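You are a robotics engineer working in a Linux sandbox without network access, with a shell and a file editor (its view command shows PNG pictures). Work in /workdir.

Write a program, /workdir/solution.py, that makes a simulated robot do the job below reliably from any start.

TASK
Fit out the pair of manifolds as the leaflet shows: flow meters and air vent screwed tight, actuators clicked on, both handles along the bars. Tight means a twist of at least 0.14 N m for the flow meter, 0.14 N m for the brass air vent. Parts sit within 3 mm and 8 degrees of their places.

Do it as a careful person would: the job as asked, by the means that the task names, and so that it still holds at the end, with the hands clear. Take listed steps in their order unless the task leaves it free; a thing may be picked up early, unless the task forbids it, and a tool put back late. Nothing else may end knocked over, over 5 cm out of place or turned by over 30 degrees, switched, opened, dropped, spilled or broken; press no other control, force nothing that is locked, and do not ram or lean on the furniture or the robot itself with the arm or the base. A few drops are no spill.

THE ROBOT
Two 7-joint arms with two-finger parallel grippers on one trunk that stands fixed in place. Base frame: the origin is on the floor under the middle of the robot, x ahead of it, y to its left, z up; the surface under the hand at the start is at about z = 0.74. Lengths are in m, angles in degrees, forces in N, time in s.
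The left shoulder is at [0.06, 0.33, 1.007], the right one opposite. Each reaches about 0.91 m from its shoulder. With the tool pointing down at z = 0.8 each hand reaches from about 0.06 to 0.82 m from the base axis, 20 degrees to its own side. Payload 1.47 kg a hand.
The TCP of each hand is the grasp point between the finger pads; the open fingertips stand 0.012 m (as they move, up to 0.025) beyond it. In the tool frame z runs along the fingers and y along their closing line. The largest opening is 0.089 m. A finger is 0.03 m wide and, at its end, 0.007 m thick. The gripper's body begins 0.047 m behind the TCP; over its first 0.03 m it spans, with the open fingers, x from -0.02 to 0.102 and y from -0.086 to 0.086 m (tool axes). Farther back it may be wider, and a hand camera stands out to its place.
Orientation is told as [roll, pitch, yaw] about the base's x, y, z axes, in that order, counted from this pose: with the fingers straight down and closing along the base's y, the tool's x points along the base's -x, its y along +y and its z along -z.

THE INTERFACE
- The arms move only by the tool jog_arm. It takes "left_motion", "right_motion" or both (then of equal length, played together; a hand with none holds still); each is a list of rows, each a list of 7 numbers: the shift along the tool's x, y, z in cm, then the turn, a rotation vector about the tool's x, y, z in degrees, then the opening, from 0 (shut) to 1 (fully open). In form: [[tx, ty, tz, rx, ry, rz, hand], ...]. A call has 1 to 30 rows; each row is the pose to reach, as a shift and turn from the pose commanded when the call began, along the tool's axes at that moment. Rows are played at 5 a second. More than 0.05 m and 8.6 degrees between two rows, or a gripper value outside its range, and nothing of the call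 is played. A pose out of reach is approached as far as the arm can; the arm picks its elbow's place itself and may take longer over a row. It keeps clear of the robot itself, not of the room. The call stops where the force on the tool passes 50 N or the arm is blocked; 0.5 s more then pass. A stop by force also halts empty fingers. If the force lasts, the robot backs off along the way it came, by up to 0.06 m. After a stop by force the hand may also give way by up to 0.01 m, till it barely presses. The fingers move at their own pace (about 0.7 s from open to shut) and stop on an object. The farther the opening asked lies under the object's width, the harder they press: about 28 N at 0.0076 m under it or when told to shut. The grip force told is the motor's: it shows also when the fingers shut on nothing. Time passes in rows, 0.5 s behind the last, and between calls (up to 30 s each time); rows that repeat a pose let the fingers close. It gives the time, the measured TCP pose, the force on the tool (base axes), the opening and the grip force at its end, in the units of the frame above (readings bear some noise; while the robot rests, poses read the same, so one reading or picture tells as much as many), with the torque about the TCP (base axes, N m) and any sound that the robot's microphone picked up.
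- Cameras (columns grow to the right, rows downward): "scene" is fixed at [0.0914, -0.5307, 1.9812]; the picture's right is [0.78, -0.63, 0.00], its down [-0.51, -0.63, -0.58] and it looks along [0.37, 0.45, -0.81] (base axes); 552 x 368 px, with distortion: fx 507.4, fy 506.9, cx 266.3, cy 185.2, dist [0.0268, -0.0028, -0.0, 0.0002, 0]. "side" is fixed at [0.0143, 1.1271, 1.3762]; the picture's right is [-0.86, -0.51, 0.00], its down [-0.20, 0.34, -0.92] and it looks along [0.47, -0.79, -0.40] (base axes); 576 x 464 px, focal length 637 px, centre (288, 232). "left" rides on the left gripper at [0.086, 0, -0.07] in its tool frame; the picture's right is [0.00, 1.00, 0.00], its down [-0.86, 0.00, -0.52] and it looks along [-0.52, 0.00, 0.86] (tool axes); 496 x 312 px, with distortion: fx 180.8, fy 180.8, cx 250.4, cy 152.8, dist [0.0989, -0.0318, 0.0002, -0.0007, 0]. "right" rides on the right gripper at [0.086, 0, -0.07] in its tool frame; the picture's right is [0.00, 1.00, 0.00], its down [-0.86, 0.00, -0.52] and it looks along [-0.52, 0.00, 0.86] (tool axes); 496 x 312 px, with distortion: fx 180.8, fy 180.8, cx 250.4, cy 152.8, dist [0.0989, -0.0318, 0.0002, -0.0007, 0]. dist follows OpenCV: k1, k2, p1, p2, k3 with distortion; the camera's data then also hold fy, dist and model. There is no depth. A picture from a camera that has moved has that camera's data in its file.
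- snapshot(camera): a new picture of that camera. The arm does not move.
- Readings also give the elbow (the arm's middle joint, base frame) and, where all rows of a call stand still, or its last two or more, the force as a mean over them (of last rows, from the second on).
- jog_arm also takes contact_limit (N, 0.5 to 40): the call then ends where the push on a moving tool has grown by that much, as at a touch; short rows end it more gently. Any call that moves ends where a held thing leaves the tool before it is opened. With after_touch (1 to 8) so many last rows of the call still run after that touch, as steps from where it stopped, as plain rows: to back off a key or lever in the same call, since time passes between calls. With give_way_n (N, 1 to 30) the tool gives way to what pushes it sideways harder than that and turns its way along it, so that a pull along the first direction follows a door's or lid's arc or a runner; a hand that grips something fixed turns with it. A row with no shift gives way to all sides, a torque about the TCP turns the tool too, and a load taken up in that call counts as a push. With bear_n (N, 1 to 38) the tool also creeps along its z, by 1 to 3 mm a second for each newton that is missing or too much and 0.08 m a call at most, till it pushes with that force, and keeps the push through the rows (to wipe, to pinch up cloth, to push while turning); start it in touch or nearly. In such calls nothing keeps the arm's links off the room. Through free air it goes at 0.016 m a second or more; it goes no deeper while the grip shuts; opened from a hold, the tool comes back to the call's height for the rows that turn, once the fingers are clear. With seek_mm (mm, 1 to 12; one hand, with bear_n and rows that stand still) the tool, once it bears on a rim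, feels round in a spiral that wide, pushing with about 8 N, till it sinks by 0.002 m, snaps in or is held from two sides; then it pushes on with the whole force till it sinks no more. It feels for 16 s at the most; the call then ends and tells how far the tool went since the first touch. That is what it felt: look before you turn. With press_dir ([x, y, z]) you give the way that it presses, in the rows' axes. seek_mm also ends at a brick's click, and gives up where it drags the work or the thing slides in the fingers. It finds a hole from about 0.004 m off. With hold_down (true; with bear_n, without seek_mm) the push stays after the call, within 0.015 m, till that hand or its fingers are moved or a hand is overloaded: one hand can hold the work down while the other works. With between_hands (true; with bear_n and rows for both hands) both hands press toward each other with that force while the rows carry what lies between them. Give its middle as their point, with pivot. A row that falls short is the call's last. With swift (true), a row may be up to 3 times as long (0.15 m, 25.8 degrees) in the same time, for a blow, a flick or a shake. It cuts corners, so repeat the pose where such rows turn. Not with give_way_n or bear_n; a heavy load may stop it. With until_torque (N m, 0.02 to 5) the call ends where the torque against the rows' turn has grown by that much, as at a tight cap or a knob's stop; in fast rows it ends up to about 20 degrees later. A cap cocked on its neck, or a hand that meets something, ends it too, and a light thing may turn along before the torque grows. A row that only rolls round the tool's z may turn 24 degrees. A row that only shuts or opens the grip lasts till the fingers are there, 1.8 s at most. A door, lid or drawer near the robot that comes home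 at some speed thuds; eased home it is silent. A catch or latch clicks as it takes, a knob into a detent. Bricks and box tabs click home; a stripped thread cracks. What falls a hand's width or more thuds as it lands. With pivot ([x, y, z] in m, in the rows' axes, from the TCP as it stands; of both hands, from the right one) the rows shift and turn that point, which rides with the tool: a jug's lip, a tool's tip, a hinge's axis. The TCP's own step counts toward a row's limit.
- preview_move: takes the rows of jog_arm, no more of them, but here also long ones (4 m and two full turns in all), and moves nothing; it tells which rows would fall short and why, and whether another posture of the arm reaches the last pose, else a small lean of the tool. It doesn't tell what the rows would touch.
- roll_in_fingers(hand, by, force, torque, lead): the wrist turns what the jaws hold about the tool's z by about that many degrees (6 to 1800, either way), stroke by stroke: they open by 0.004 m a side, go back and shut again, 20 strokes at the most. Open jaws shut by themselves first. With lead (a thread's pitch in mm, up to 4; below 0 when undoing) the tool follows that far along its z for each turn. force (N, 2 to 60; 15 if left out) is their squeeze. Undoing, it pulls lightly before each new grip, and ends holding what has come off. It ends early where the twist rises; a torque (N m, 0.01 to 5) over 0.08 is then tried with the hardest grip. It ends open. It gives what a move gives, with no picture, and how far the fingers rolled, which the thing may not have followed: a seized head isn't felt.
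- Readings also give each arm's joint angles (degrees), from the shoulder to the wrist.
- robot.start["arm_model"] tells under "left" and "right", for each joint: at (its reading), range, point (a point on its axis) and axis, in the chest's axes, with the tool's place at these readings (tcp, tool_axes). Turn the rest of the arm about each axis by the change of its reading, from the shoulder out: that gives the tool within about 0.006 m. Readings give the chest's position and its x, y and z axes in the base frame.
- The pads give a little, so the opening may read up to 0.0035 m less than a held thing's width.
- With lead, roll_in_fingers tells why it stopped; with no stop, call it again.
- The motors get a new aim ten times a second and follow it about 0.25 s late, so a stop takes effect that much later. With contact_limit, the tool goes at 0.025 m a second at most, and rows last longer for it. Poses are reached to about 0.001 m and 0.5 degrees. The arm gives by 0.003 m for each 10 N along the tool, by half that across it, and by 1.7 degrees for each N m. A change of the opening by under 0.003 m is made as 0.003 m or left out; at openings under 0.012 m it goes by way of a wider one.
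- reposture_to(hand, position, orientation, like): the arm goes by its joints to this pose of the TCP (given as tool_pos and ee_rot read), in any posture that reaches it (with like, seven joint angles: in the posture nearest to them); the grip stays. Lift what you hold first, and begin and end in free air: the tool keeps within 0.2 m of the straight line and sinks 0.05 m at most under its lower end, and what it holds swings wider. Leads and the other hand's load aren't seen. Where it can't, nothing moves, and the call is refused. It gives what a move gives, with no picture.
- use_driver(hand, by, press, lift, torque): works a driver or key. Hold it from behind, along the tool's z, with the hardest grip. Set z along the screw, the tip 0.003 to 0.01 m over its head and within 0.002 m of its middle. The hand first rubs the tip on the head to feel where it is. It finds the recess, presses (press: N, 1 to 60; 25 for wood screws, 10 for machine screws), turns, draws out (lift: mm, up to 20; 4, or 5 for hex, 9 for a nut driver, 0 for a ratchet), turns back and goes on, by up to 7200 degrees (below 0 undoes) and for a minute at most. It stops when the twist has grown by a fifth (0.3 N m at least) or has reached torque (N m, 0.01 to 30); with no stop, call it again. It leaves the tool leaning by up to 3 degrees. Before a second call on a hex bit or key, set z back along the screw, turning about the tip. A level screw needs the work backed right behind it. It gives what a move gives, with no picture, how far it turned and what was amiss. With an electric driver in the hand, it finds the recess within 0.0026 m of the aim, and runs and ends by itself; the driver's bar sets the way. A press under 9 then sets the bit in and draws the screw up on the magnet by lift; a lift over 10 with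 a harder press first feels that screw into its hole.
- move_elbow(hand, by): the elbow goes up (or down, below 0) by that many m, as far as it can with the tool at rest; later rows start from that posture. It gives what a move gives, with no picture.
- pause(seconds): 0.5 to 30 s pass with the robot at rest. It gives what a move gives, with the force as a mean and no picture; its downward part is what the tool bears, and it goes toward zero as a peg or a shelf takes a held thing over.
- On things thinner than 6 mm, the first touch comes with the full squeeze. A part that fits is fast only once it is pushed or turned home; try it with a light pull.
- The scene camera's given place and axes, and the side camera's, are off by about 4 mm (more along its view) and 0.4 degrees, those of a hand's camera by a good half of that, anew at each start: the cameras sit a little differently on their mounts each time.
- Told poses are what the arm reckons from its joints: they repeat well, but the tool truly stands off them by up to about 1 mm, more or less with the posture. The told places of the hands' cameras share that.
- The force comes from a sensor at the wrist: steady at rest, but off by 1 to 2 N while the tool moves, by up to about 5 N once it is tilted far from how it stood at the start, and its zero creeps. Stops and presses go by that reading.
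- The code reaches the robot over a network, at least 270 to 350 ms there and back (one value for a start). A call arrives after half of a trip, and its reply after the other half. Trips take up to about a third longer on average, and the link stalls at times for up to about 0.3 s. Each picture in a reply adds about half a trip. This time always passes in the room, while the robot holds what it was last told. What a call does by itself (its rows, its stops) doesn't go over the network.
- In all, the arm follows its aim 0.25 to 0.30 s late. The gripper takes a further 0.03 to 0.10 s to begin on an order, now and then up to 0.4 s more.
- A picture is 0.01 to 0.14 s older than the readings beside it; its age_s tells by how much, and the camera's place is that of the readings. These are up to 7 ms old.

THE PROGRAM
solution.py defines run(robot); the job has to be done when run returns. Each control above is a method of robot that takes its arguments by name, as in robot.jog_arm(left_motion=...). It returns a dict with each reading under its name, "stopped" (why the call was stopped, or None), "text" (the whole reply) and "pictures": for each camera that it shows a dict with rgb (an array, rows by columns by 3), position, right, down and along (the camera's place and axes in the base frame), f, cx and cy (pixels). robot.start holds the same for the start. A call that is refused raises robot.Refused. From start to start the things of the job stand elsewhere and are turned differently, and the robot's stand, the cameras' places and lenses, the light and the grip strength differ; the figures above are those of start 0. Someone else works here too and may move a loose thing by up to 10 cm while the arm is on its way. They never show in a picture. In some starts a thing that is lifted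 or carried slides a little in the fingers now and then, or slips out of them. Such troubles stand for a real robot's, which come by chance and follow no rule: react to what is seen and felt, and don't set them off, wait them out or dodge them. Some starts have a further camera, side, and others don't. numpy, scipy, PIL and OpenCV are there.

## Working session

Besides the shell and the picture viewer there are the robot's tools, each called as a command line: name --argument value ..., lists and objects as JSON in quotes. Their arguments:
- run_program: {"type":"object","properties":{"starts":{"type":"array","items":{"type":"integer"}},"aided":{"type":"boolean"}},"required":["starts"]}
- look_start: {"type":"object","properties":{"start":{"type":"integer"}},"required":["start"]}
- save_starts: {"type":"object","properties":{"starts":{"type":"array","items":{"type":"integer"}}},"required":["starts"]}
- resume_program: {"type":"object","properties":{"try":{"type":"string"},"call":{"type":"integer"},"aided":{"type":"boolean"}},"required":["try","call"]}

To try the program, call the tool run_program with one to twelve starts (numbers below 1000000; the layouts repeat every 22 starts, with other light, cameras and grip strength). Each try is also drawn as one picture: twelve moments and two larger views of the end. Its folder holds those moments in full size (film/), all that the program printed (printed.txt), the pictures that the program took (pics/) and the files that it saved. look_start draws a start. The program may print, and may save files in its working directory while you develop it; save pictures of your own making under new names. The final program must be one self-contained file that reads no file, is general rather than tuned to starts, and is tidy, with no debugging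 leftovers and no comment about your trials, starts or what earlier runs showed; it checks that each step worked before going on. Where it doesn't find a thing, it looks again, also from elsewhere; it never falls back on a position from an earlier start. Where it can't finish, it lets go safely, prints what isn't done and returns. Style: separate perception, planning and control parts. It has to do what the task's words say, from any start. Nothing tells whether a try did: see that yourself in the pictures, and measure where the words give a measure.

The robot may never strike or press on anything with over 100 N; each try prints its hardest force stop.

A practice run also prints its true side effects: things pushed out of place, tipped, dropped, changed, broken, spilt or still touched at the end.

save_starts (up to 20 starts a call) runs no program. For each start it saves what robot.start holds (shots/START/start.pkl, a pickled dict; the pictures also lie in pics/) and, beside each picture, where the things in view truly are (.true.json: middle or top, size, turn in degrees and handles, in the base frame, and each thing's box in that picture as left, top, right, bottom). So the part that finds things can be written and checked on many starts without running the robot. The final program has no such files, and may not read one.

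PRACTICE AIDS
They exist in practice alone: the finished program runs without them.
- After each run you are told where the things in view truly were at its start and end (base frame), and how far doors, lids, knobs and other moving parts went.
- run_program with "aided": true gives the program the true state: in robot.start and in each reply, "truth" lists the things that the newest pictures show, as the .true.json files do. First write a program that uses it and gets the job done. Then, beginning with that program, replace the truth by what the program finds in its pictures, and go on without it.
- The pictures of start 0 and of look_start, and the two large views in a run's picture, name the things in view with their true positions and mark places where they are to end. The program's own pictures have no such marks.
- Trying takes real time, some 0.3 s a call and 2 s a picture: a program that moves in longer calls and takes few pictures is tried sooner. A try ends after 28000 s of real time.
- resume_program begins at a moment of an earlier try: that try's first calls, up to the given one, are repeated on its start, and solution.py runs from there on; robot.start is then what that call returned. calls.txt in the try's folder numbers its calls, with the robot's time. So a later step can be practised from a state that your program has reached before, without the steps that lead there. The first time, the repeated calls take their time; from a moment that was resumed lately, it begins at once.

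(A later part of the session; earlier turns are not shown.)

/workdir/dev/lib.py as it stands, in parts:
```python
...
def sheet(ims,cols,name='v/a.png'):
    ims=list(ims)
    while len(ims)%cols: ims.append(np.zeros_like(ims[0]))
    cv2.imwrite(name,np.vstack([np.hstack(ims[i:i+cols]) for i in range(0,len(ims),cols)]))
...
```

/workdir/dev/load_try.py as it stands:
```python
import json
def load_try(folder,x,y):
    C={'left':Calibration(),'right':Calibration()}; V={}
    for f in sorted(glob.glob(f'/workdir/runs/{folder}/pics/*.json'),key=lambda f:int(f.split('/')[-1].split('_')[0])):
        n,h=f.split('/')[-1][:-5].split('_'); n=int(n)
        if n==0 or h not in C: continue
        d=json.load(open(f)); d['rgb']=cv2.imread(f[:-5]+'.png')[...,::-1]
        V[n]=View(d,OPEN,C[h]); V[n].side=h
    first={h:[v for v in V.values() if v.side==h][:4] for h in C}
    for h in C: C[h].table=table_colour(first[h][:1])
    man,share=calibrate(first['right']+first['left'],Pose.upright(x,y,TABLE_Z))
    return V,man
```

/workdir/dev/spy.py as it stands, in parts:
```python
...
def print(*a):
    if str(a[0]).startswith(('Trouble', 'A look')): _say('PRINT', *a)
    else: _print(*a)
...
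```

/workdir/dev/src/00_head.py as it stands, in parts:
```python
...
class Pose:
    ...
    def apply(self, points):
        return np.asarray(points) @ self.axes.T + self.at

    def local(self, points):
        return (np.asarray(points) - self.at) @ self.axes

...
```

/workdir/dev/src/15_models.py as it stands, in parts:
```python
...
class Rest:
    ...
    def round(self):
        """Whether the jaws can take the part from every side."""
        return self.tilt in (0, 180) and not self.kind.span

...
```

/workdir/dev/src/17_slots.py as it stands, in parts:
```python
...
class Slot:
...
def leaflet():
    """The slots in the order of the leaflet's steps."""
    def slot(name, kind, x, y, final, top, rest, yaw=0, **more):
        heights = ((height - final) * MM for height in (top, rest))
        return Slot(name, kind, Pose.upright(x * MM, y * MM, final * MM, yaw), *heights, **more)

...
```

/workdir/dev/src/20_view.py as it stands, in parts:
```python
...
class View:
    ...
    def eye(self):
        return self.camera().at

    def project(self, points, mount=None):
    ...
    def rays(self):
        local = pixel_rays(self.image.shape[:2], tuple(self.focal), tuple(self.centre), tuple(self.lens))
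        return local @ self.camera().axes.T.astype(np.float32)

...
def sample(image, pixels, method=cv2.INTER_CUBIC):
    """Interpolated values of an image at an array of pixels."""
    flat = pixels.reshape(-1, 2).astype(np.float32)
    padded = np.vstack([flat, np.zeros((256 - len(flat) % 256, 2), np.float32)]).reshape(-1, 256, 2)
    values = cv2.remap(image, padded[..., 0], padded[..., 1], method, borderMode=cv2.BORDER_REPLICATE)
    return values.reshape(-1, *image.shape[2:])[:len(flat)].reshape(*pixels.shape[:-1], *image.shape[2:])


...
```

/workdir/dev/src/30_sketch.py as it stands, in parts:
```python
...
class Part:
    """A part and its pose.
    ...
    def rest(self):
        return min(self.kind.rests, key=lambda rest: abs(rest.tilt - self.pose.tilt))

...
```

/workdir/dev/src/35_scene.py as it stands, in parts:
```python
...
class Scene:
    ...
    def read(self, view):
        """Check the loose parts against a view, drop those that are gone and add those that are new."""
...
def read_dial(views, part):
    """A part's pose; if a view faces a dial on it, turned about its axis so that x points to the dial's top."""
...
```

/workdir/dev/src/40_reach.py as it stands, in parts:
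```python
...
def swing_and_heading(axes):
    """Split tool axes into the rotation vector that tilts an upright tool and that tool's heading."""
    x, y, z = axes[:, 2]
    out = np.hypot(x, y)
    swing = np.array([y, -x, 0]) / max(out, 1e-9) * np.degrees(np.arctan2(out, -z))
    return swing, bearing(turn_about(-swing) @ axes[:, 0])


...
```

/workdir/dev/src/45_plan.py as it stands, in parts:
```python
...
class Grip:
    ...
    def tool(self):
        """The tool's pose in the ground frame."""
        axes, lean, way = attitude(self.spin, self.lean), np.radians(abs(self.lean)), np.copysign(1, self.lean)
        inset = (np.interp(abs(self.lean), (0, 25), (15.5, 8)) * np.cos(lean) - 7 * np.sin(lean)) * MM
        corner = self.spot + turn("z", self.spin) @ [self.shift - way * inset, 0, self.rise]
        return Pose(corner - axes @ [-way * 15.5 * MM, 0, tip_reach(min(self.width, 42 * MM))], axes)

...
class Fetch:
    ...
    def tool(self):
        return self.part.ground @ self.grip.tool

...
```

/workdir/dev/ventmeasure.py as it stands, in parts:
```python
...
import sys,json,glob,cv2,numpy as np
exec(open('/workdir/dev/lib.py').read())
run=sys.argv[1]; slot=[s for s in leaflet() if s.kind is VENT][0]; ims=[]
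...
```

View /workdir/v/a.png

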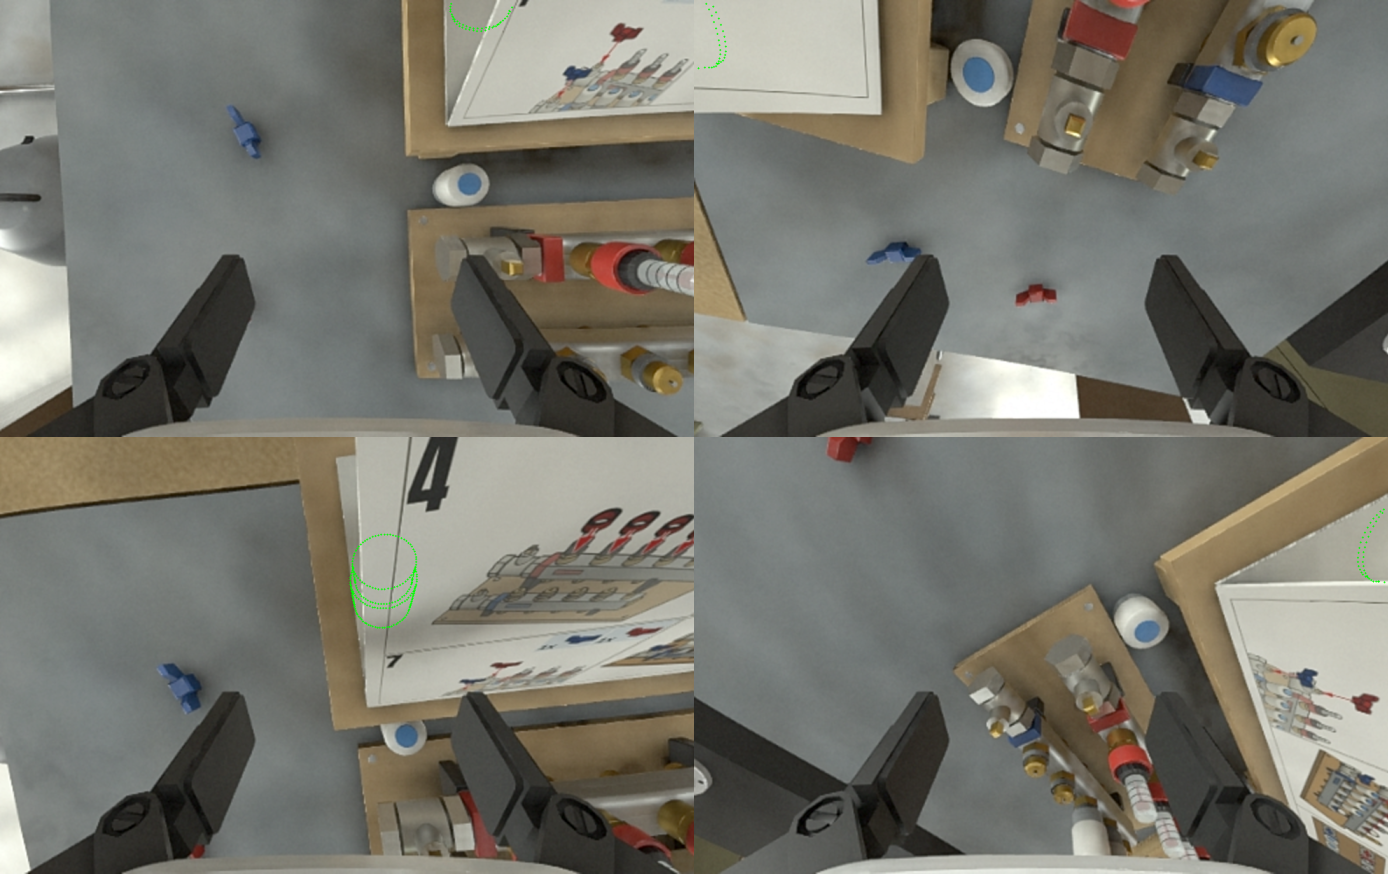

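```bash
cd /workdir && export OMP_NUM_THREADS=1; cat > /tmp/chk.py <<'E'
exec(open('/workdir/dev/lib.py').read()); exec(open('/workdir/dev/load_try.py').read())
V,man=load_try('035_start97',0.655,0.025)
def back(n,px,z):
    v=V[n]; r=sample(v.rays(),np.array([px],float))[0]; return man.local(v.eye+r*(z-v.eye[2])/r[2]).round(3)
print(back(712,(241,14),0.832), back(712,(262,192),0.832))
print([back(779,p,0.832) for p in ((316,93),(285,247),(385,115),(378,150))])
print([back(777,p,0.832) for p in ((222,107),(277,71),(352,140),(330,212))])
ims=[]
for folder,xy in (('034_start82',(0.655,0.025)),('034_start83',(0.655,0.025)),('035_start92',(0.655,0.025)),('034_start100',(0.605,-0.025))):
    V,man=load_try(folder,*xy); slot=leaflet()[-3]; rest=man@slot.place
    ns=[n for n in V if V[n].side=='right' and n>600][-9:]
    row=[]
    for n in ns:
        v=V[n]; tcp=v.tool.at
        near=np.linalg.norm((tcp-rest.at)[:2])<0.02
        c=v.project(v.tool.apply([0,0,0.03]))
        im=cv2.resize((255*(v.image/255)**0.8).astype(np.uint8)[110:290,160:340,::-1],(220,220),interpolation=cv2.INTER_CUBIC)
        sw,h=swing_and_heading(v.tool.axes)
        cv2.putText(im,f'{n} z{tcp[2]*1000:.0f} h{h:.1f}',(3,14),0,0.45,(255,255,0),1); ims.append(im)
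        print(folder,n,tcp.round(4),sw.round(1),round(h,1), 'dial if seated',round(read_dial([v],Part(slot.kind,rest)).yaw,1) if near else '')
sheet(ims,9)
E
python /tmp/chk.py
```

```text
[0.355 0.194 0.092] [0.163 0.196 0.092]
[array([0.318, 0.13 , 0.092]), array([0.127, 0.105, 0.092]), array([0.318, 0.042, 0.092]), array([0.272, 0.038, 0.092])]
[array([0.32 , 0.18 , 0.092]), array([0.315, 0.098, 0.092]), array([0.192, 0.087, 0.092]), array([0.149, 0.161, 0.092])]
034_start82 700 [ 0.8344 -0.3683  0.7963] [  0.1 -29.9   0. ] -0.0 dial if seated 
034_start82 707 [ 0.704  -0.1238  0.9183] [  0.  -30.1   0. ] -0.2 dial if seated 131.4
034_start82 712 [ 0.7032 -0.1238  0.9173] [  0. -30.   0.] -0.2 dial if seated 6.4
034_start82 717 [ 0.7046 -0.1238  0.9061] [ 7.6 -6.6  0. ] 50.3 dial if seated 9.4
034_start82 720 [ 0.7041 -0.1238  0.8772] [ 7.6 -6.6  0. ] 49.8 dial if seated 10.4
034_start82 723 [ 0.7046 -0.1241  0.8775] [ 7.7 -6.4  0. ] 49.7 dial if seated 9.4
034_start82 727 [ 0.7052 -0.1243  0.9152] [ 7.6 -7.3  0. ] 44.9 dial if seated -115.6
034_start82 731 [ 0.7052 -0.1242  0.8892] [ 7.6 -7.3  0. ] 44.9 dial if seated 39.4
034_start82 735 [ 0.7053 -0.1237  0.9155] [ 7.5 -7.2  0. ] 44.9 dial if seated -1.6
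034_start83 696 [ 0.7026 -0.3725  0.7921] [-0.2 -0.1  0. ] 55.7 dial if seated 
034_start83 703 [ 0.7057 -0.1245  0.9133] [-0.1  0.1  0. ] 44.9 dial if seated -134.6
034_start83 708 [ 0.7055 -0.1241  0.9129] [-0.1  0.1  0. ] 44.9 dial if seated 8.4
034_start83 716 [ 0.7041 -0.1246  0.9061] [ 7.7 -6.4  0. ] 51.5 dial if seated 7.4
034_start83 719 [ 0.7046 -0.1242  0.8775] [ 7.6 -6.5  0. ] 51.0 dial if seated 7.4
034_start83 722 [ 0.7051 -0.1247  0.8778] [ 7.8 -6.1  0. ] 51.0 dial if seated 4.4
034_start83 727 [ 0.7052 -0.1248  0.9164] [ 7.6 -7.6  0. ] 45.3 dial if seated 77.4
034_start83 730 [ 0.7053 -0.1242  0.8898] [ 7.5 -7.6  0. ] 44.8 dial if seated 30.4
034_start83 735 [ 0.7047 -0.1245  0.9152] [ 7.5 -7.6  0. ] 44.8 dial if seated 3.4
035_start92 697 [ 0.6432 -0.301   0.7916] [ 0.3 -0.1  0. ] 42.1 dial if seated 
035_start92 703 [ 0.6067 -0.1253  0.8876] [-0.   0.1  0. ] 60.2 dial if seated 
035_start92 706 [ 0.6063 -0.124   0.8624] [-0.1  0.1  0. ] 60.2 dial if seated 
035_start92 711 [ 0.6045 -0.1255  0.8875] [ 0.5 -0.6  0. ] 60.2 dial if seated 
035_start92 714 [ 0.6228 -0.3681  0.8573] [-0.1 -0.   0. ] 27.5 dial if seated 
035_start92 717 [ 0.6223 -0.3681  0.7919] [-0.1  0.   0. ] 27.0 dial if seated 
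035_start92 720 [ 0.6229 -0.3681  0.7923] [-0.1 -0.   0. ] 27.0 dial if seated 
035_start92 727 [ 0.7062 -0.1244  0.9142] [-0.1  0.3  0. ] 45.1 dial if seated -31.3
035_start92 732 [ 0.7057 -0.1241  0.9134] [-0.   0.2  0. ] 45.1 dial if seated 4.7
034_start100 671 [ 0.6547 -0.3728  0.7919] [ 0.  -0.3  0. ] 47.8 dial if seated 
034_start100 674 [ 0.6555 -0.3728  0.7922] [0.2 0.1 0. ] 47.8 dial if seated 
034_start100 680 [ 0.5573 -0.175   0.8877] [-0.2  0.3  0. ] 60.5 dial if seated 
034_start100 685 [ 0.5558 -0.1741  0.8883] [-0.3 -0.1  0. ] 60.4 dial if seated 
034_start100 688 [ 0.6367 -0.4405  0.8569] [-0.1  0.2  0. ] 32.1 dial if seated 
034_start100 691 [ 0.6371 -0.4405  0.7922] [-0.1  0.2  0. ] 29.9 dial if seated 
034_start100 694 [ 0.6367 -0.4406  0.7915] [-0.2 -0.2  0. ] 29.9 dial if seated 
034_start100 701 [ 0.6568 -0.1745  0.9127] [-0.2  0.   0. ] 45.4 dial if seated -109.2
034_start100 706 [ 0.6561 -0.1748  0.9129] [-0.2  0.   0. ] 45.4 dial if seated 4.8
```

View /workdir/v/a.png

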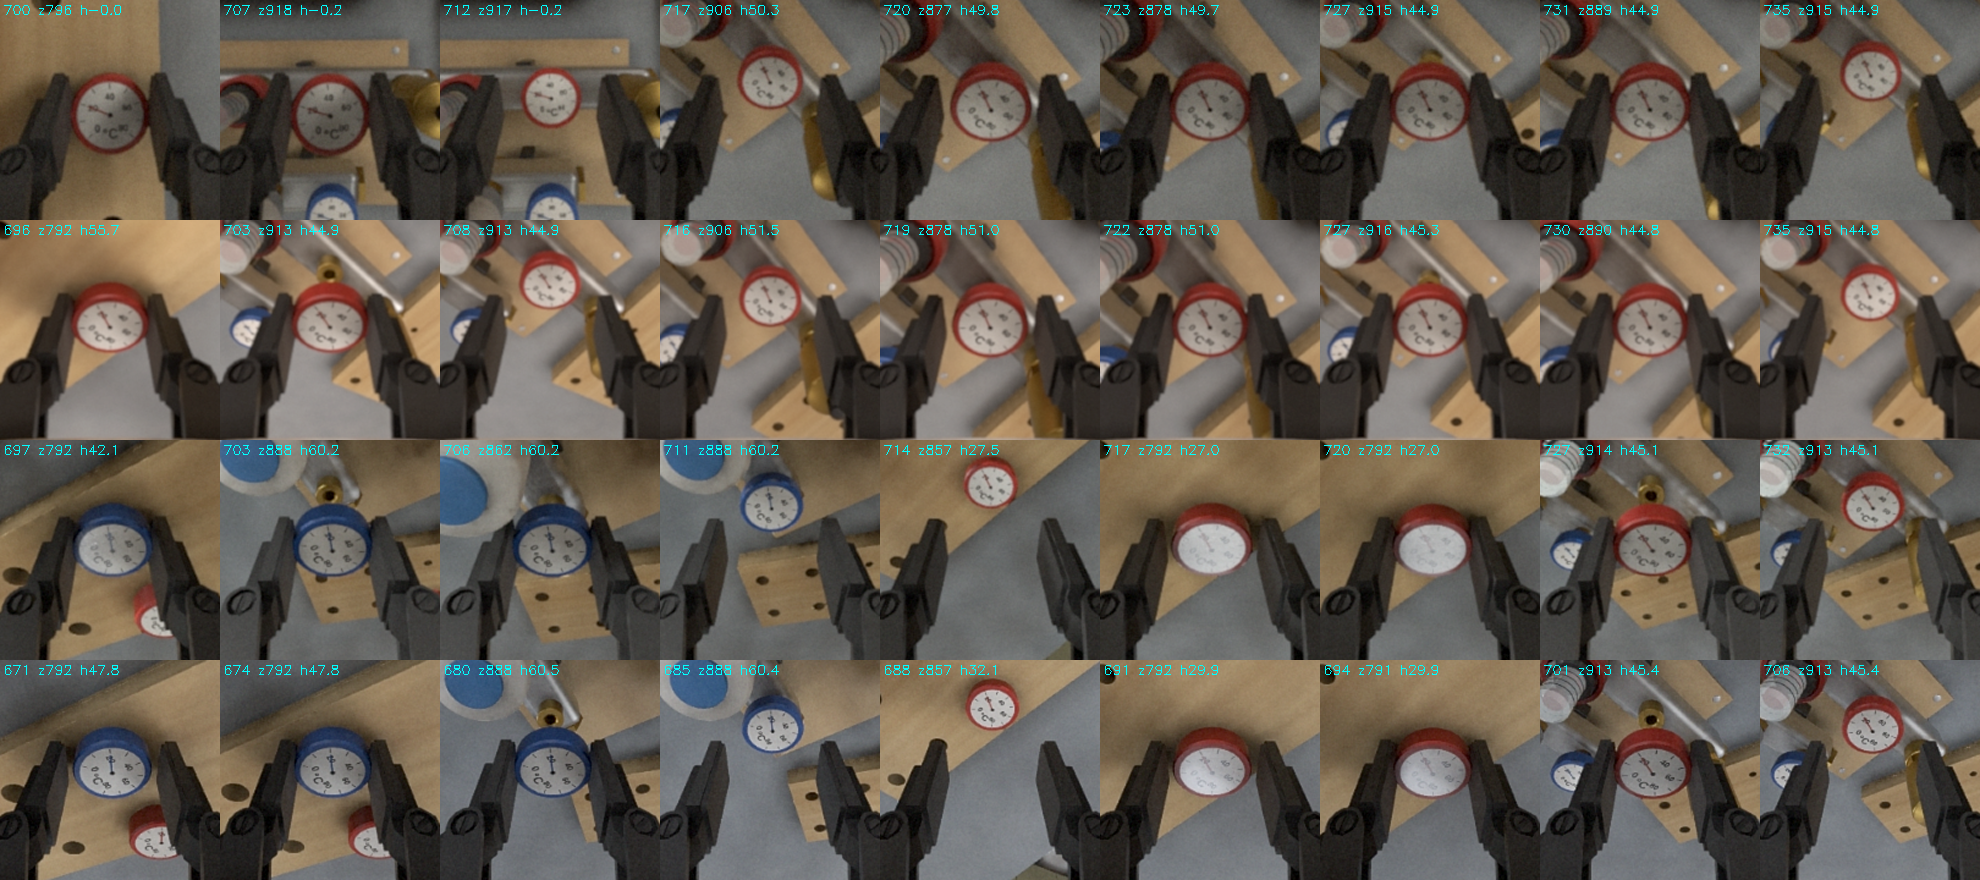

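```bash
cd /workdir; ls; ls dev dev/src; wc -l dev/src/*.py; cmp solution.py dev/solution_035.py && echo same
```

```text
dev
pics
runs
shots
solution.py
start0
v
dev:
base.py
brief.py
build.py
cam.py
e1.py
e10.py
e11.py
e12.py
e2.py
e20.py
e21.py
e22.py
e23.py
e3.py
e4.py
e5.py
e6.py
e7.py
e8.py
e9.py
e_drop.py
e_stop.py
ed.py
epi.py
fuzz.py
lib.py
lint.py
load_try.py
mont.py
plain.py
sh.sh
solution_035.py
spy.py
src
src_bak23
src_bak27
src_bak28
src_bak29
src_bak30
src_bak32
src_bak35
vent2.py
ventcheck.py
ventmeasure.py
x.py

dev/src:
00_head.py
10_solids.py
15_models.py
17_slots.py
20_view.py
25_manifold.py
30_sketch.py
35_scene.py
38_closeups.py
40_reach.py
45_plan.py
50_arm.py
60_job.py
    99 dev/src/00_head.py
   187 dev/src/10_solids.py
   195 dev/src/15_models.py
    49 dev/src/17_slots.py
   190 dev/src/20_view.py
    81 dev/src/25_manifold.py
   188 dev/src/30_sketch.py
   221 dev/src/35_scene.py
    43 dev/src/38_closeups.py
   164 dev/src/40_reach.py
   407 dev/src/45_plan.py
   232 dev/src/50_arm.py
   405 dev/src/60_job.py
  2461 total
same
```

```bash
cd /workdir; cat dev/src/45_plan.py
```

```text
PLAY = 9 * MM
TIGHT, ROOMY, TRAVEL_GAP, FOREARM_GAP = 2 * MM, 10 * MM, 15 * MM, 10 * MM
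OVER_PARTS = TABLE_Z + 0.09
HOVER, BERTH_HEIGHT = 25 * MM, 0.09
LOW_WRIST, STEEP = 25, 42
TURN_STEP, FINE_STEP = 15, 5
FIRST_TURN = 45
AWKWARD = 7.0
BERTHS = np.array(list(product(np.arange(0.36, 0.67, 0.05), np.arange(-0.53, 0.58, 0.055), [TABLE_Z])))


class Mishap(Exception):
    """A step cannot be done, or did not go as planned."""


class Impasse(Mishap):
    """A mishap that trying again is unlikely to cure."""


@dataclass(frozen=True)
class Grip:
    """A way to take a resting part, in its ground frame.

    The jaws shut to width over spot, which is as low as the pads may begin.
    spin and lean are the tool's heading and lean, shift is how far ahead of
    spot the pads stand and rise how far above it they begin. doubt is the cost
    of not knowing how the part will turn as the jaws shut.
    """
    width: float
    spot: tuple
    spin: float
    lean: float
    shift: float
    rise: float
    doubt: float = 0.0

    @cached_property
    def tool(self):
        """The tool's pose in the ground frame."""
        axes, lean, way = attitude(self.spin, self.lean), np.radians(abs(self.lean)), np.copysign(1, self.lean)
        inset = (np.interp(abs(self.lean), (0, 25), (15.5, 8)) * np.cos(lean) - 7 * np.sin(lean)) * MM
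        corner = self.spot + turn("z", self.spin) @ [self.shift - way * inset, 0, self.rise]
        return Pose(corner - axes @ [-way * 15.5 * MM, 0, tip_reach(min(self.width, 42 * MM))], axes)

    @property
    def cost(self):
        lean = abs(self.lean) / 20 + max(0, self.lean - STEEP) / 10 + (self.lean < 0) / 2
        return lean + (self.rise + abs(self.shift)) / (8 * MM) + self.doubt


def stances(step, backward, depth):
    """The leans, shifts and rises with which the pads meet a band of some depth."""
    leans = [*product(range(0, 66, min(step, 10))[1:], [0]), *product(backward, (0, 4 * MM, 8 * MM))]
    rises = [rise for rise in np.array([2.5, 7, 13, 20]) * MM if rise < max(depth - 7 * MM, 3 * MM)]
    return [(*lean, rise) for lean, rise in product(leans, rises)]


@lru_cache(maxsize=None)
def grips(rest, step=TURN_STEP):
    """The grips that take a part in a rest squarely, with headings so many degrees apart."""
    kind, width, (low, high), backward = rest.kind, rest.kind.width, rest.kind.band, (-10, -7.5, -5, -2.5, 0)
    if rest.tilt:
        high = rest.pose.apply(UP * kind.hold)[2]
        width, low, backward = kind.span or width, max(0.0, high - 14 * MM), (-25, -20, -10, 0)
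    return [Grip(width, (0, 0, low), spin, *stance)
            for stance in stances(step, backward, high - low) for spin in range(0, 360, step if rest.round else 180)]


def rough_grips(part):
    """Grips from all sides, which pinch a part where it is widest, however it lies."""
    points, found = part.ground.local(part.pose.apply(part.kind.points)), []
    for spin in range(0, 360, TURN_STEP):
        turned = points @ turn("z", spin)
        least, most = turned.min(0), turned.max(0)
        contacts = [turned[np.abs(turned[:, 1] - limit[1]) < 1.5 * MM] for limit in (least, most)]
        start, end = np.max([side.min(0) for side in contacts], 0), np.min([side.max(0) for side in contacts], 0)
        width, low = most[1] - least[1], max(least[2], end[2] - 20 * MM, most[2] - 55 * MM)
        spot = tuple(turn("z", spin) @ [(start[0] + end[0]) / 2, (least[1] + most[1]) / 2, low])
        doubt = 1 + width / (30 * MM) + 6 * max(0.0, start[0] - end[0]) / width
        found += [Grip(width, spot, spin, *stance, doubt) for stance in stances(TURN_STEP, (-10, 0), end[2] - low)]
    return found


@dataclass(frozen=True)
class Fetch:
    """Which hand takes which part and how, and for what slot; for none if it is only to be put down elsewhere.

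    The last back metres of the hand's way run along the fingers.
    """
    hand: str
    part: Part
    grip: Grip
    back: float
    slot: Slot

    @property
    def tool(self):
        return self.part.ground @ self.grip.tool

    @property
    def opening(self):
        return self.grip.width + PLAY

    def load(self, tool):
        """The part as the jaws hold it once they have shut at a pose, squared it and brought it to their middle."""
        held = tool.inverse() @ self.part.pose
        middle = (tool.inverse() @ self.part.ground).apply(self.grip.spot + UP * 10 * MM)
        if self.grip.doubt:
            square = np.zeros(3)
        elif self.part.kind.span:
            across = held.axes[:, 0 if self.part.rest.tilt else 1]
            square = np.cross(across, [0, np.sign(across[1]), 0])
        else:
            square = np.cross(held.axes[:, 2], [0, -held.axes[1, 2], 0])
        held = held.spun(turn_about(np.degrees(square)), middle).moved([0, -middle[1], 0])
        return Load(self.part.kind, held, self.grip.width)

    def way(self):
        """The tool's poses from the grip to where the fingertips are over all loose parts."""
        drawn = self.tool.moved(-self.back * self.tool.axes[:, 2])
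        lowest = drawn.apply(hand_cloud(self.grip.width))[:, 2].min()
        level = max(OVER_PARTS, self.part.body.corners()[:, 2].max() + 15 * MM) + 3 * MM
        return [self.tool, *[drawn] * bool(self.back), drawn.raised(level - lowest)]


@dataclass(frozen=True)
class Load:
    """A part between the jaws, with its pose in the tool frame and the pose at which the camera shows it."""
    kind: Kind
    pose: Pose
    width: float
    shown: Pose = None

    def moved(self, shift):
        return replace(self, pose=self.pose.moved(shift), shown=self.shown.moved(shift))

    @cached_property
    def points(self):
        return self.pose.apply(self.kind.points)

    def key(self):
        """What tells this hold from others."""
        x, _, z = self.pose.axes.T
        return tuple(np.r_[self.pose.at * 10, z, x * bool(self.kind.period)].round(2))

    def landings(self):
        """For each lean, the cost of how the part comes to rest if put down so, and the tool's pose over the spot."""
        for lean in range(-25, 71, 5):
            tool = Pose(np.zeros(3), attitude(0, lean))
            foot, tips = ((points @ tool.axes[2]).min() for points in (self.points, hand_cloud(self.width)))
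            tilt, height = (tool @ self.pose).tilt, -min(foot, tips - 2 * MM)
            rest = self.kind.settles(tilt)
            yield rest / 5 + (abs(lean) + 2 * abs(tilt - rest)) / 20 + (foot + height) / (4 * MM), tool.raised(height)


def cheapest(options, *costs):
    """The option with the least sum of the costs, and that sum. Later costs are reckoned only where they matter."""
    best, least = None, np.inf
    for total, option in sorted(((costs[0](option), option) for option in options), key=lambda pair: pair[0]):
        for cost in costs[1:]:
            if total < least:
                total += cost(option)
        if total < least:
            best, least = option, total
    return best, least


def along(way):
    """Poses close together on a way that only shifts the tool."""
    for start, end in zip(way, way[1:]):
        for shift in np.linspace(0, end.at - start.at, 2 + int(np.linalg.norm(end.at - start.at) / (14 * MM))):
            yield start.moved(shift)


def crowding(room, opening, way):
    """A cost that grows as a hand passes closer to things on a way; infinite if too close."""
    gap = ROOMY
    for tool in along(way):
        gap = min(gap, room.clearance(hand_cloud(opening), tool))
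        if gap < TIGHT:
            return np.inf
    return 5 * ((ROOMY - gap) / (ROOMY - TIGHT)) ** 2


def snagging(room, load, way):
    """A cost that grows as a load brushes things on its way out of where it rests; infinite if it would be caught."""
    gaps = [room.clearance(load.points, tool, 0.0) for tool in along(way)]
    loss = max(0.0, min(gaps[0], TIGHT) - min(gaps))
    return np.inf if loss > 6 * MM else 3 * loss / MM


def forearm_gap(reach, room, joints):
    return room.clearance(FOREARM_CLOUD, reach.forearm(joints), TABLE_Z + FOREARM_GAP)


def cramping(reach, room, way):
    """A cost that grows as the forearm comes closer to things on a way down, and as the wrist comes near flipping."""
    if slant(way[0]) < LOW_WRIST and reach.stretch(way[0]) < 0.62:
        return 0.0
    over = reach.postures(reach.home_joints, reach.within(way[-1].raised(0.06)), way[-1])
    down = reach.postures(over[-1], *way[-2::-1])
    gap = min(forearm_gap(reach, room, joints) for joints in down)
    if gap < FOREARM_GAP or not all(map(reach.sound, over + down)):
        return np.inf
    return 2 * ramp(gap, Room.FAR, FOREARM_GAP) + max(ramp(joints[5], 30, 0) * (joints[4] / 35) ** 2 for joints in down)


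class Planner:
    """Chooses hands, grips and ways that the arms can reach and that keep clear of the scene.

    tried are the tool poses of the grips that have been tried for the slot in hand.
    """

    def __init__(self, scene, reaches):
        self.scene, self.reaches, self.tried = scene, reaches, []
        self.fixed = Room(scene.furniture()[:2])

    def room(self, *without):
        return Room(self.scene.bodies(*without)[2:], self.fixed)

    def tries(self, place):
        return sum(np.linalg.norm((tool.at - place)[:2]) < 45 * MM for tool in self.tried)

    def column(self, hand, room, opening, tool, height):
        """The cost of bringing a hand straight down to a pose from a height above it."""
        way, reach = [tool, tool.raised(height)], self.reaches[hand]
        return cheapest([way], lambda _: max(map(reach.strain, way)), partial(crowding, room, opening),
                        partial(cramping, reach, room))[1]

    def seating(self, hand, load, slot, room):
        """The best turn of a held part in its slot, and its cost."""
        rest, lean = (self.scene.manifold @ slot.place).raised(slot.rest), load.pose.inverse().tilt

        @lru_cache(maxsize=None)
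        def cost(angle):
            tool = rest @ Pose.upright(0, 0, 0, angle) @ load.pose.inverse()
            return self.column(hand, room, load.width + PLAY, tool, slot.top - slot.rest + HOVER)

        first_turn = range(0, FIRST_TURN + 1, TURN_STEP) if slot.fastening == "thread" else (0,)
        period = int(load.kind.period) or TURN_STEP
        return cheapest(range(0, 360, period if load.kind.span else TURN_STEP) if lean > 104 else [],
                        lambda angle: (180 - lean) / 20 + AWKWARD * bool(angle % period),
                        lambda angle: max(cost((angle - back) % 360) for back in first_turn))

    def berths(self, reach, room):
        """The free spots of the table that suit an arm best, each with a cost."""
        rings, found = [circle(radius * MM, 15 * MM, 15 * MM) for radius in (20, 45, 80, 120, 160)], []
        for spot in BERTHS[BERTHS[:, 1] * reach.side > -0.1]:
            taken = [room.clearance(ring, Pose(spot)) < 20 * MM for ring in rings]
            if not any(taken[:2]) and self.scene.margin(spot) > 0.12:
                offside = np.linalg.norm((spot - reach.shoulder)[:2] - [0.54, 0])
                found.append((sum(taken) + self.tries(spot) + 8 * offside, spot))
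        return sorted(found, key=lambda berth: berth[0])[:12]

    def berthing(self, hand, load, room):
        """The tool's pose at which to put a held part down on a free spot, and its cost.

        The part should stand there, or else lie across the arm's direction.
        """
        reach, options = self.reaches[hand], []
        berths = self.berths(reach, room)
        for (cost, tool), aside in product(load.landings(), range(-90, 91, 30)):
            cost += abs(aside) / 90 + 3 * (Pose.upright(0, 0, 0, aside) @ tool @ load.pose).axes[0, 2] ** 2
            options += [(cost + more - berths[0][0], Pose.upright(*spot, reach.azimuth(spot) + aside) @ tool)
                        for more, spot in berths]
        best, cost = cheapest(options, lambda option: option[0],
                              lambda option: self.column(hand, room, load.width + PLAY, option[1], BERTH_HEIGHT))
        return best and best[1], cost

    def choices(self, part, slot, step):
        """The ways to take a part. Rough grips will do only if it is to be put down again."""
        ways = (grips(part.rest, step) if part.settled else []) + ([] if slot else rough_grips(part))
        backs = (0, 45 * MM) if part.ground.at[2] < TABLE_Z + 2 * MM else (0,)
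        return [Fetch(hand, part, grip, back, slot) for hand, reach in self.reaches.items()
                if np.linalg.norm(part.pose.at - reach.shoulder) < 0.95
                for grip, back in product(ways, backs) if grip.lean > 0 or not back]

    def best_fetch(self, parts, slot, ignored=()):
        """The best way to take one of some parts, to go straight into a slot or else to be put down."""
        rooms, known = lru_cache(maxsize=None)(lambda part: self.room(part, *ignored)), {}

        def delivery(fetch):
            load = fetch.load(fetch.tool)
            key = (fetch.hand, *load.key())
            if key not in known and slot:
                known[key] = self.seating(fetch.hand, load, slot, rooms(slot.base and slot.base.part))[1]
            elif key not in known:
                known[key] = min(cost for cost, _ in load.landings())
            return known[key]

        def berth(fetch):
            return 0.0 if slot else self.berthing(fetch.hand, fetch.load(fetch.tool), rooms(None))[1] - delivery(fetch)

        for step in (TURN_STEP, FINE_STEP):
            best, cost = cheapest(
                [fetch for part in parts for fetch in self.choices(part, slot, step)],
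                lambda f: f.grip.cost + bool(f.back) / 2 + (f.part.pose.at[1] * self.reaches[f.hand].side < -0.1),
                lambda f: self.reaches[f.hand].strain(f.tool),
                lambda f: 3.0 * sum(f.tool.near(tool, 10 * MM, 18) for tool in self.tried),
                lambda f: np.inf if rooms(f.part).clearance(hand_cloud(f.opening), f.tool) < TIGHT else 0.0,
                delivery,
                lambda f: self.reaches[f.hand].strain(f.way()[-1]) / 10,
                lambda f: crowding(rooms(f.part), f.opening, f.way()),
                lambda f: snagging(rooms(f.part), f.load(f.tool), f.way()),
                lambda f: cramping(self.reaches[f.hand], rooms(f.part), f.way()),
                berth)
            if cost < AWKWARD or (best and not slot):
                break
        return best

    def fetch(self, slot, parts):
        """What to take next for a slot: one of some parts, or else a loose part that is in their way, or None.

        A part that has often been tried where it is will rather be put down elsewhere first.
        """
        stubborn = [part for part in parts if self.tries(part.centre) > 2]
        for some, goal in (([part for part in parts if part not in stubborn], slot), (parts, None), (stubborn, slot)):
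            if fetch := self.best_fetch(some, goal):
                return fetch
        for goal in (slot, None):
            if fetch := self.best_fetch(parts, goal, self.scene.loose):
                others = [part for part in self.scene.loose if part is not fetch.part]
                blocking = [part for part in others if self.blocks(Room([part.body]), fetch)]
                if clearing := self.best_fetch(blocking, None):
                    return clearing
        return None

    def blocks(self, room, fetch):
        way = fetch.way()
        return np.isinf(crowding(room, fetch.opening, way) + cramping(self.reaches[fetch.hand], room, way))

    def stance(self, slot, busy):
        """The hand, the tool's pose and the clockwise sweep with which to screw a part in."""
        room, rest = self.room(slot.part), (self.scene.manifold @ slot.place).raised(slot.rest)

        @lru_cache(maxsize=None)
        def cost(hand, grip):
            return self.column(hand, room, slot.kind.width + PLAY, rest @ grip.tool, 0.06)

        def sweep_cost(option):
            hand, grip, sweep = option
            spins = range(grip.spin - sweep, grip.spin + 1, TURN_STEP)
            return max(cost(hand, replace(grip, spin=spin % 360)) for spin in spins)

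        options = product(self.reaches, grips(slot.kind.rests[0]), (45, 60, 75, 90, 105))
        best, _ = cheapest(options, lambda o: (o[0] != busy) + o[1].cost + 400 / o[2], sweep_cost)
        if best is None:
            raise Mishap(f"there is no room to turn the {slot.name}")
        return best[0], rest @ best[1].tool, best[2]

    def pressing(self, part, busy):
        """The hand and the tool's pose with which the shut fingertips rest on a part's top."""
        room = self.room(part)
        top = np.array([*part.pose.at[:2], part.body.corners()[:, 2].max()])

        def tool(heading, lean):
            axes = attitude(heading, lean)
            return Pose(top - axes @ [-15.5 * MM * (lean > 0), 0, tip_reach(0)], axes)

        best, _ = cheapest(product(self.reaches, range(0, 360, TURN_STEP), (0, 10, 20, 30)),
                           lambda o: (o[0] != busy) + o[2] / 8,
                           lambda o: self.column(o[0], room, 0.0, tool(*o[1:]), HOVER))
        if best is None:
            raise Mishap(f"there is no room to press on the {part.kind.name}")
        return best[0], tool(*best[1:])

    def viewpoint(self, hand, target, aside, lean, distance):
        """A free pose from which a hand's camera sees a target, with its heading turned aside from the arm's."""
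        reach, room = self.reaches[hand], self.room()
        for share, back in product((1, 0.5, 0), np.arange(0, 0.3, 0.02)):
            axes = attitude(reach.azimuth(target) + aside, share * lean)
            tool = reach.within(Pose(target - axes @ CAMERA.apply([0, 0, distance]), axes))
            pose = reach.inward(tool, back).raised(back / 3)
            if reach.strain(pose) < np.inf and room.clearance(hand_cloud(OPEN), pose, OVER_PARTS) > TRAVEL_GAP + 4 * MM:
                return pose
        raise Mishap("there is no room to look from")

    def route(self, hand, joints, start, goal, cloud):
        """Corners of a free way between two poses: straight up, across and straight down.

        A way that keeps the posture sound goes before one that does not.
        """
        reach, room, unsound = self.reaches[hand], self.room(), []

        def free(a, b, gap, floor):
            return all(reach.strain(pose, 4 * MM) < np.inf and room.clearance(cloud, pose, floor) > gap
                       for pose in reach.glide(a, b, 15 * MM))

        for level, detour in product(np.arange(0.85, 1.12, 0.03), (0.0, 0.08, 0.16)):
            out, over = (reach.within(end.raised(level - end.at[2])) if end.at[2] < level - MM else end
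                         for end in (start, goal))
            middle = reach.glide(out, over, 5 * MM)
            across = [out, *[reach.within(reach.inward(middle[len(middle) // 2], detour))] * bool(detour), over]
            if not (all(free(a, b, TRAVEL_GAP, OVER_PARTS) for a, b in zip([out, *across], across))
                    and all(free(end, above, 0.5 * MM, TABLE_Z) for end, above in ((start, out), (goal, over)))):
                continue
            corners = [corner for corner in across if corner is not start and corner is not goal] + [goal]
            postures = reach.postures(joints, *corners)
            if min(forearm_gap(reach, room, posture) for posture in postures) > FOREARM_GAP / 2:
                if all(map(reach.sound, postures)):
                    return corners
                unsound.append(corners)
        if not unsound:
            raise Mishap("there is no free way")
        return unsound[0]
```

```bash
cd /workdir; cat dev/src/15_models.py
```

```text
OPEN = 0.0887


def tip_reach(opening):
    """How far the fingertips stand beyond the TCP; they swing on a parallel linkage."""
    return float(np.sqrt(0.055 ** 2 - (opening / 2 - 0.0089) ** 2)) - 0.03004


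def finger_solids(opening):
    """The fingers and their links in the tool frame."""
    gap, tip, solids = opening / 2 / MM, tip_reach(opening) / MM, []
    knuckle = np.array([gap + 12, tip - 47])
    elbow = np.array([np.interp(gap, (0, 24, 44), (45, 66, 79)), np.interp(gap, (0, 24, 44), (-43, -52, -66))])
    (y, z), length = (knuckle + elbow) / 2, np.linalg.norm(elbow - knuckle) / 2
    for side in (-1, 1):
        solids += [Box((-15.5, 15.5), (side * gap, side * (gap + 7)), (tip - 40, tip), "dark"),
                   Box((-7.5, 7.5), (side * gap, side * (gap + 13.5)), (tip - 40, tip - 8), "dark"),
                   Box((-13, 13), (side * (gap + 3), side * (gap + 18)), (tip - 54, tip - 39), "dark"),
                   Box((-13, 13), (side * (gap / 2 + 6), side * (22 + 0.8 * gap)), (-50, tip - 54), "dark"),
                   Box((-6.5, 6.5), (side * (y - length), side * (y + length + 4)), (z - 7, z + 7), "dark",
                       roll=side * bearing(elbow - knuckle)),
                   Box((-6.5, 6.5), (side * 45, side * (elbow[0] + 6)), (elbow[1] - 22, elbow[1] + 2), "dark")]
    return solids


CAMERA = Pose(np.array([85.5, 0.0, -70.4]) * MM, turn("y", -31.13) @ turn("z", 90))
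PALM = Box((-22, 28), (-50, 50), (-60, -47), "pale")
WRIST = [*(Box((-13.5 + 0.16 * z, 24 - 0.1 * z), (-50.5, 50.5), (z, z + 18), "pale") for z in range(-150, -77, 18)),
         Tube(38, -180, -150, "pale"),
         Tube(50, -300, -180, "pale"),
         Box((-56, -25), (-16, 16), (-118, -82), "dark"),
         Box((30, 90), (-6, 6), (-111, -99), "dark", pitch=-30),
         Box((79.5, 103.5), (-12, 12), (-92.5, -68.5), "dark", pitch=-31)]
FOREARM = [Tube(38, -40, 86, "pale"), Box((0, 150), (-36, 36), (-36, 62), "pale")]

FLOW_X, RETURN_X = 50, -50
CIRCUIT_YS = (90, 30, -30, -90)
POCKET_Y, VENT_Y, STEM_Y = -150, -210, 160
BAR_TOPS = {FLOW_X: 92.5, RETURN_X: 67.5}
PORT_TOP, SEAT_TOP, POCKET_HEIGHT, STEM_HEIGHT, BOARD_TOP = 107.0, 90.3, 14.0, 25.3, 12.5


def manifold_solids():
    """The two bars on their board. The origin lies on the table amid the circuits; y runs along the bars."""
    solids = [Box((-94, 94), (-237, 207), (0, BOARD_TOP), "wood")]
    solids += [Tube(4, BOARD_TOP, 14.8, "pale", "t", at=(x, y)) for x in (-82.2, 82.2) for y in (195.5, -225)]
    for y in (*CIRCUIT_YS, VENT_Y):
        solids += [Tube(13.8, BAR_TOPS[FLOW_X], PORT_TOP, "brass", "tsb", 9.5, (FLOW_X, y)),
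                   Tube(9.6, BAR_TOPS[FLOW_X], PORT_TOP - 1.4, None, "i", 8.67, (FLOW_X, y))]
    for y in CIRCUIT_YS:
        solids += [Tube(11.9, 80, SEAT_TOP, "brass", "ts", at=(RETURN_X, y)),
                   Tube(1.86, SEAT_TOP, 95.4, "pale", "t", at=(RETURN_X, y)),
                   Tube(15.8, 74, 78.2, "pale", "t", at=(RETURN_X, y)),
                   Tube(17, 67, 74, "brass", at=(RETURN_X, y))]
    for x, end, colour in ((FLOW_X, -228, "red"), (RETURN_X, -168, "blue")):
        top = BAR_TOPS[x]
        solids += [Box((x - 16, x + 16), (end, 188), (top - 33, top - 0.5), "pale"),
                   Box((x - 13, x + 13), (end - 8, end), (top - 30, top - 3), "brass"),
                   Box((x - 19, x + 19), (104, 117), (top - 36, top + 3), colour),
                   Box((x - 20, x + 20), (178, 194), (top - 35, top + 2), "pale"),
                   *(Box((x - 20, x + 20), (y - 8, y + 8), (BOARD_TOP, top - 33), None) for y in (125, -120)),
                   Tube(11, top - 2, top + 15, "pale", at=(x, STEM_Y)),
                   Box((x - 4.5, x + 4.5), (STEM_Y - 4.5, STEM_Y + 4.5), (top + 15.3, top + STEM_HEIGHT), "brass", "a"),
                   Tube(9.92, top, top + POCKET_HEIGHT, "brass", "tsib", 4.5, (x, POCKET_Y))]
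    return solids


MANIFOLD = manifold_solids()
LEAFLET_STAND = [Box((146, 390), (-254, 223), (72, 90), "wood", "t"),
                 Box((156, 380), (-224, -186), (0, 72), "wood"),
                 Box((156, 380), (155, 193), (0, 72), "wood"),
                 Box((235.7, 241.7), (-226, 196), (73, 379), None, pitch=28)]
RACK_TOP, RACK_HOLE = 22.0, 11.5
NEEDLE, DIAL_HEIGHT = 66.5, 27.6 * MM
RACK = [Box((-125, 125), (-65, 65), (0, RACK_TOP), "wood", "t")]


@dataclass(frozen=True, eq=False)
class Kind:
    """A sort of part. Its frame has the origin at its foot and z along its axis.

    colour is the colour that it is found by, unless it has fallen and has a
    flank of another one. While it stands, the jaws take it between the heights
    of band and read width. tilts are the angles at which its axis comes to
    rest, and from a tilt up to steady it rights itself. Once it has fallen,
    the jaws take it at the height hold, and across its wings if it has a span.
    It looks the same again after a turn by period about its axis; 0 stands for
    a round part. holes are its places in the rack, in millimetres.
    """
    name: str
    count: int
    solids: list
    colour: str
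    width: float
    band: tuple
    tilts: tuple
    steady: float
    hold: float
    span: float = 0.0
    period: float = 0.0
    flank: str = None
    holes: tuple = ()

    @cached_property
    def points(self):
        return Body(self.solids, ORIGIN).surface(6 * MM)

    @cached_property
    def centre(self):
        return UP * self.points[:, 2].max() / 2

    @property
    def dial(self):
        return self.period == 360

    @cached_property
    def rests(self):
        return [Rest(self, tilt) for tilt in self.tilts]

    def settles(self, tilt):
        """The tilt at which the part comes to rest when it is let go at a tilt; in doubt, the greater one."""
        fallen = (rest for rest in self.tilts[1:] if rest >= tilt - max(8, self.steady))
        return 0 if tilt <= self.steady else next(fallen, self.tilts[-1])


@dataclass(frozen=True, eq=False)
class Rest:
    """One way in which a part rests on a level top.

    Its ground frame is upright, on that top, right under where the jaws take the part.
    """
    kind: Kind
    tilt: float

    @cached_property
    def pose(self):
        """The part's pose in the ground frame."""
        axes = turn("y", self.tilt) @ turn("z", 90 * bool(self.tilt and self.kind.span))
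        return Pose(-np.array([axes[0, 2] * self.kind.hold, 0, (self.kind.points @ axes[2]).min()]), axes)

    @property
    def colour(self):
        return self.kind.flank if self.tilt and self.kind.flank else self.kind.colour

    @cached_property
    def mark(self):
        """The middle of the part's largest piece in that colour."""
        return max((s for s in self.kind.solids if s.colour == self.colour), key=lambda s: s.half.prod()).pose.at

    @property
    def round(self):
        """Whether the jaws can take the part from every side."""
        return self.tilt in (0, 180) and not self.kind.span

    def ground(self, pose):
        """The ground frame of a part at a pose."""
        pointer = 0 if self.tilt in (0, 180) else 2
        axes = turn("z", bearing(pose.axes[:, pointer]) - bearing(self.pose.axes[:, pointer]))
        return Pose(pose.apply(UP * self.kind.hold) - axes @ self.pose.apply(UP * self.kind.hold), axes)


def thermometer(colour):
    solids = [Tube(3.5, 0, 14, "pale"), Tube(21, 14, 27, colour, "sb"), Tube(17.3, 26, 27.6, "pale", "t")]
    return Kind(f"{colour} thermometer", 1, solids, colour, 42 * MM, (15 * MM, 27 * MM), (0, 39, 90, 180), 3, 21 * MM,
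                period=360.0, holes=((35, -35), (35, 35)))


def handle(colour):
    wing = np.array([(9.5, 2.5), (28.5, 8.7), (28.5, 24.5), (16.8, 24.5), (9.5, 14.5)])
    solids = [Box((-10, 10), (-10, 10), (0, 15), colour, "a"), Box((-8, 8), (-8, 8), (13, 17), colour, "t"),
              Plate(wing, 6.7, colour), Plate(wing * [-1, 1], 6.7, colour)]
    return Kind(f"{colour} handle", 1, solids, colour, 20 * MM, (1.5 * MM, 11 * MM), (0, 90, 123, 180), 30, 12 * MM,
                span=58 * MM, period=180.0)


FLOW_METER = Kind("flow meter", 4,
                  [Tube(7.5, 0, 12, "brass"), Tube(14.2, 12, 19.5, "brass"), Tube(12.3, 19.5, 39, "dark", "ts"),
                   Tube(7.85, 39, 66.5, "clear", "ts"), Tube(6, 66.5, 69, None)],
                  "dark", 24.5 * MM, (20.5 * MM, 40 * MM), (0, 93), 3, 40 * MM,
                  holes=tuple(product((-100, -35), (-35, 35))))
VENT = Kind("air vent", 1,
            [Tube(7.5, 0, 12, "brass", "s"), Tube(12, 12, 21, "brass"), Tube(15.7, 21, 56.6, "brass", "tsb"),
             Tube(10, 56.6, 60, "brass"), Tube(4.9, 60, 67, "dark", "ts")],
            "brass", 31.6 * MM, (24 * MM, 56 * MM), (0, 90), 3, 42 * MM, holes=((105, 0),))
RING = Kind("lock ring", 4, [Tube(16.6, 0, 14.5, "red", "tsbi", 12.6)],
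            "red", 32.8 * MM, (0, 15 * MM), (0, 90), 45, 15 * MM)
ACTUATOR = Kind("actuator", 4,
                [Tube(18, 0, 17.2, None), Tube(21, 17.2, 47.8, "pale", "sb"), Tube(19, 47.8, 51, "pale"),
                 Tube(11, 48, 52.2, "blue", "t")],
                "blue", 41.5 * MM, (19 * MM, 47 * MM), (0, 90, 180), 18, 36 * MM, flank="pale")
BLUE_THERMOMETER, RED_THERMOMETER = thermometer("blue"), thermometer("red")
BLUE_HANDLE, RED_HANDLE = handle("blue"), handle("red")
KINDS = (FLOW_METER, VENT, RING, ACTUATOR, BLUE_THERMOMETER, RED_THERMOMETER, BLUE_HANDLE, RED_HANDLE)
```

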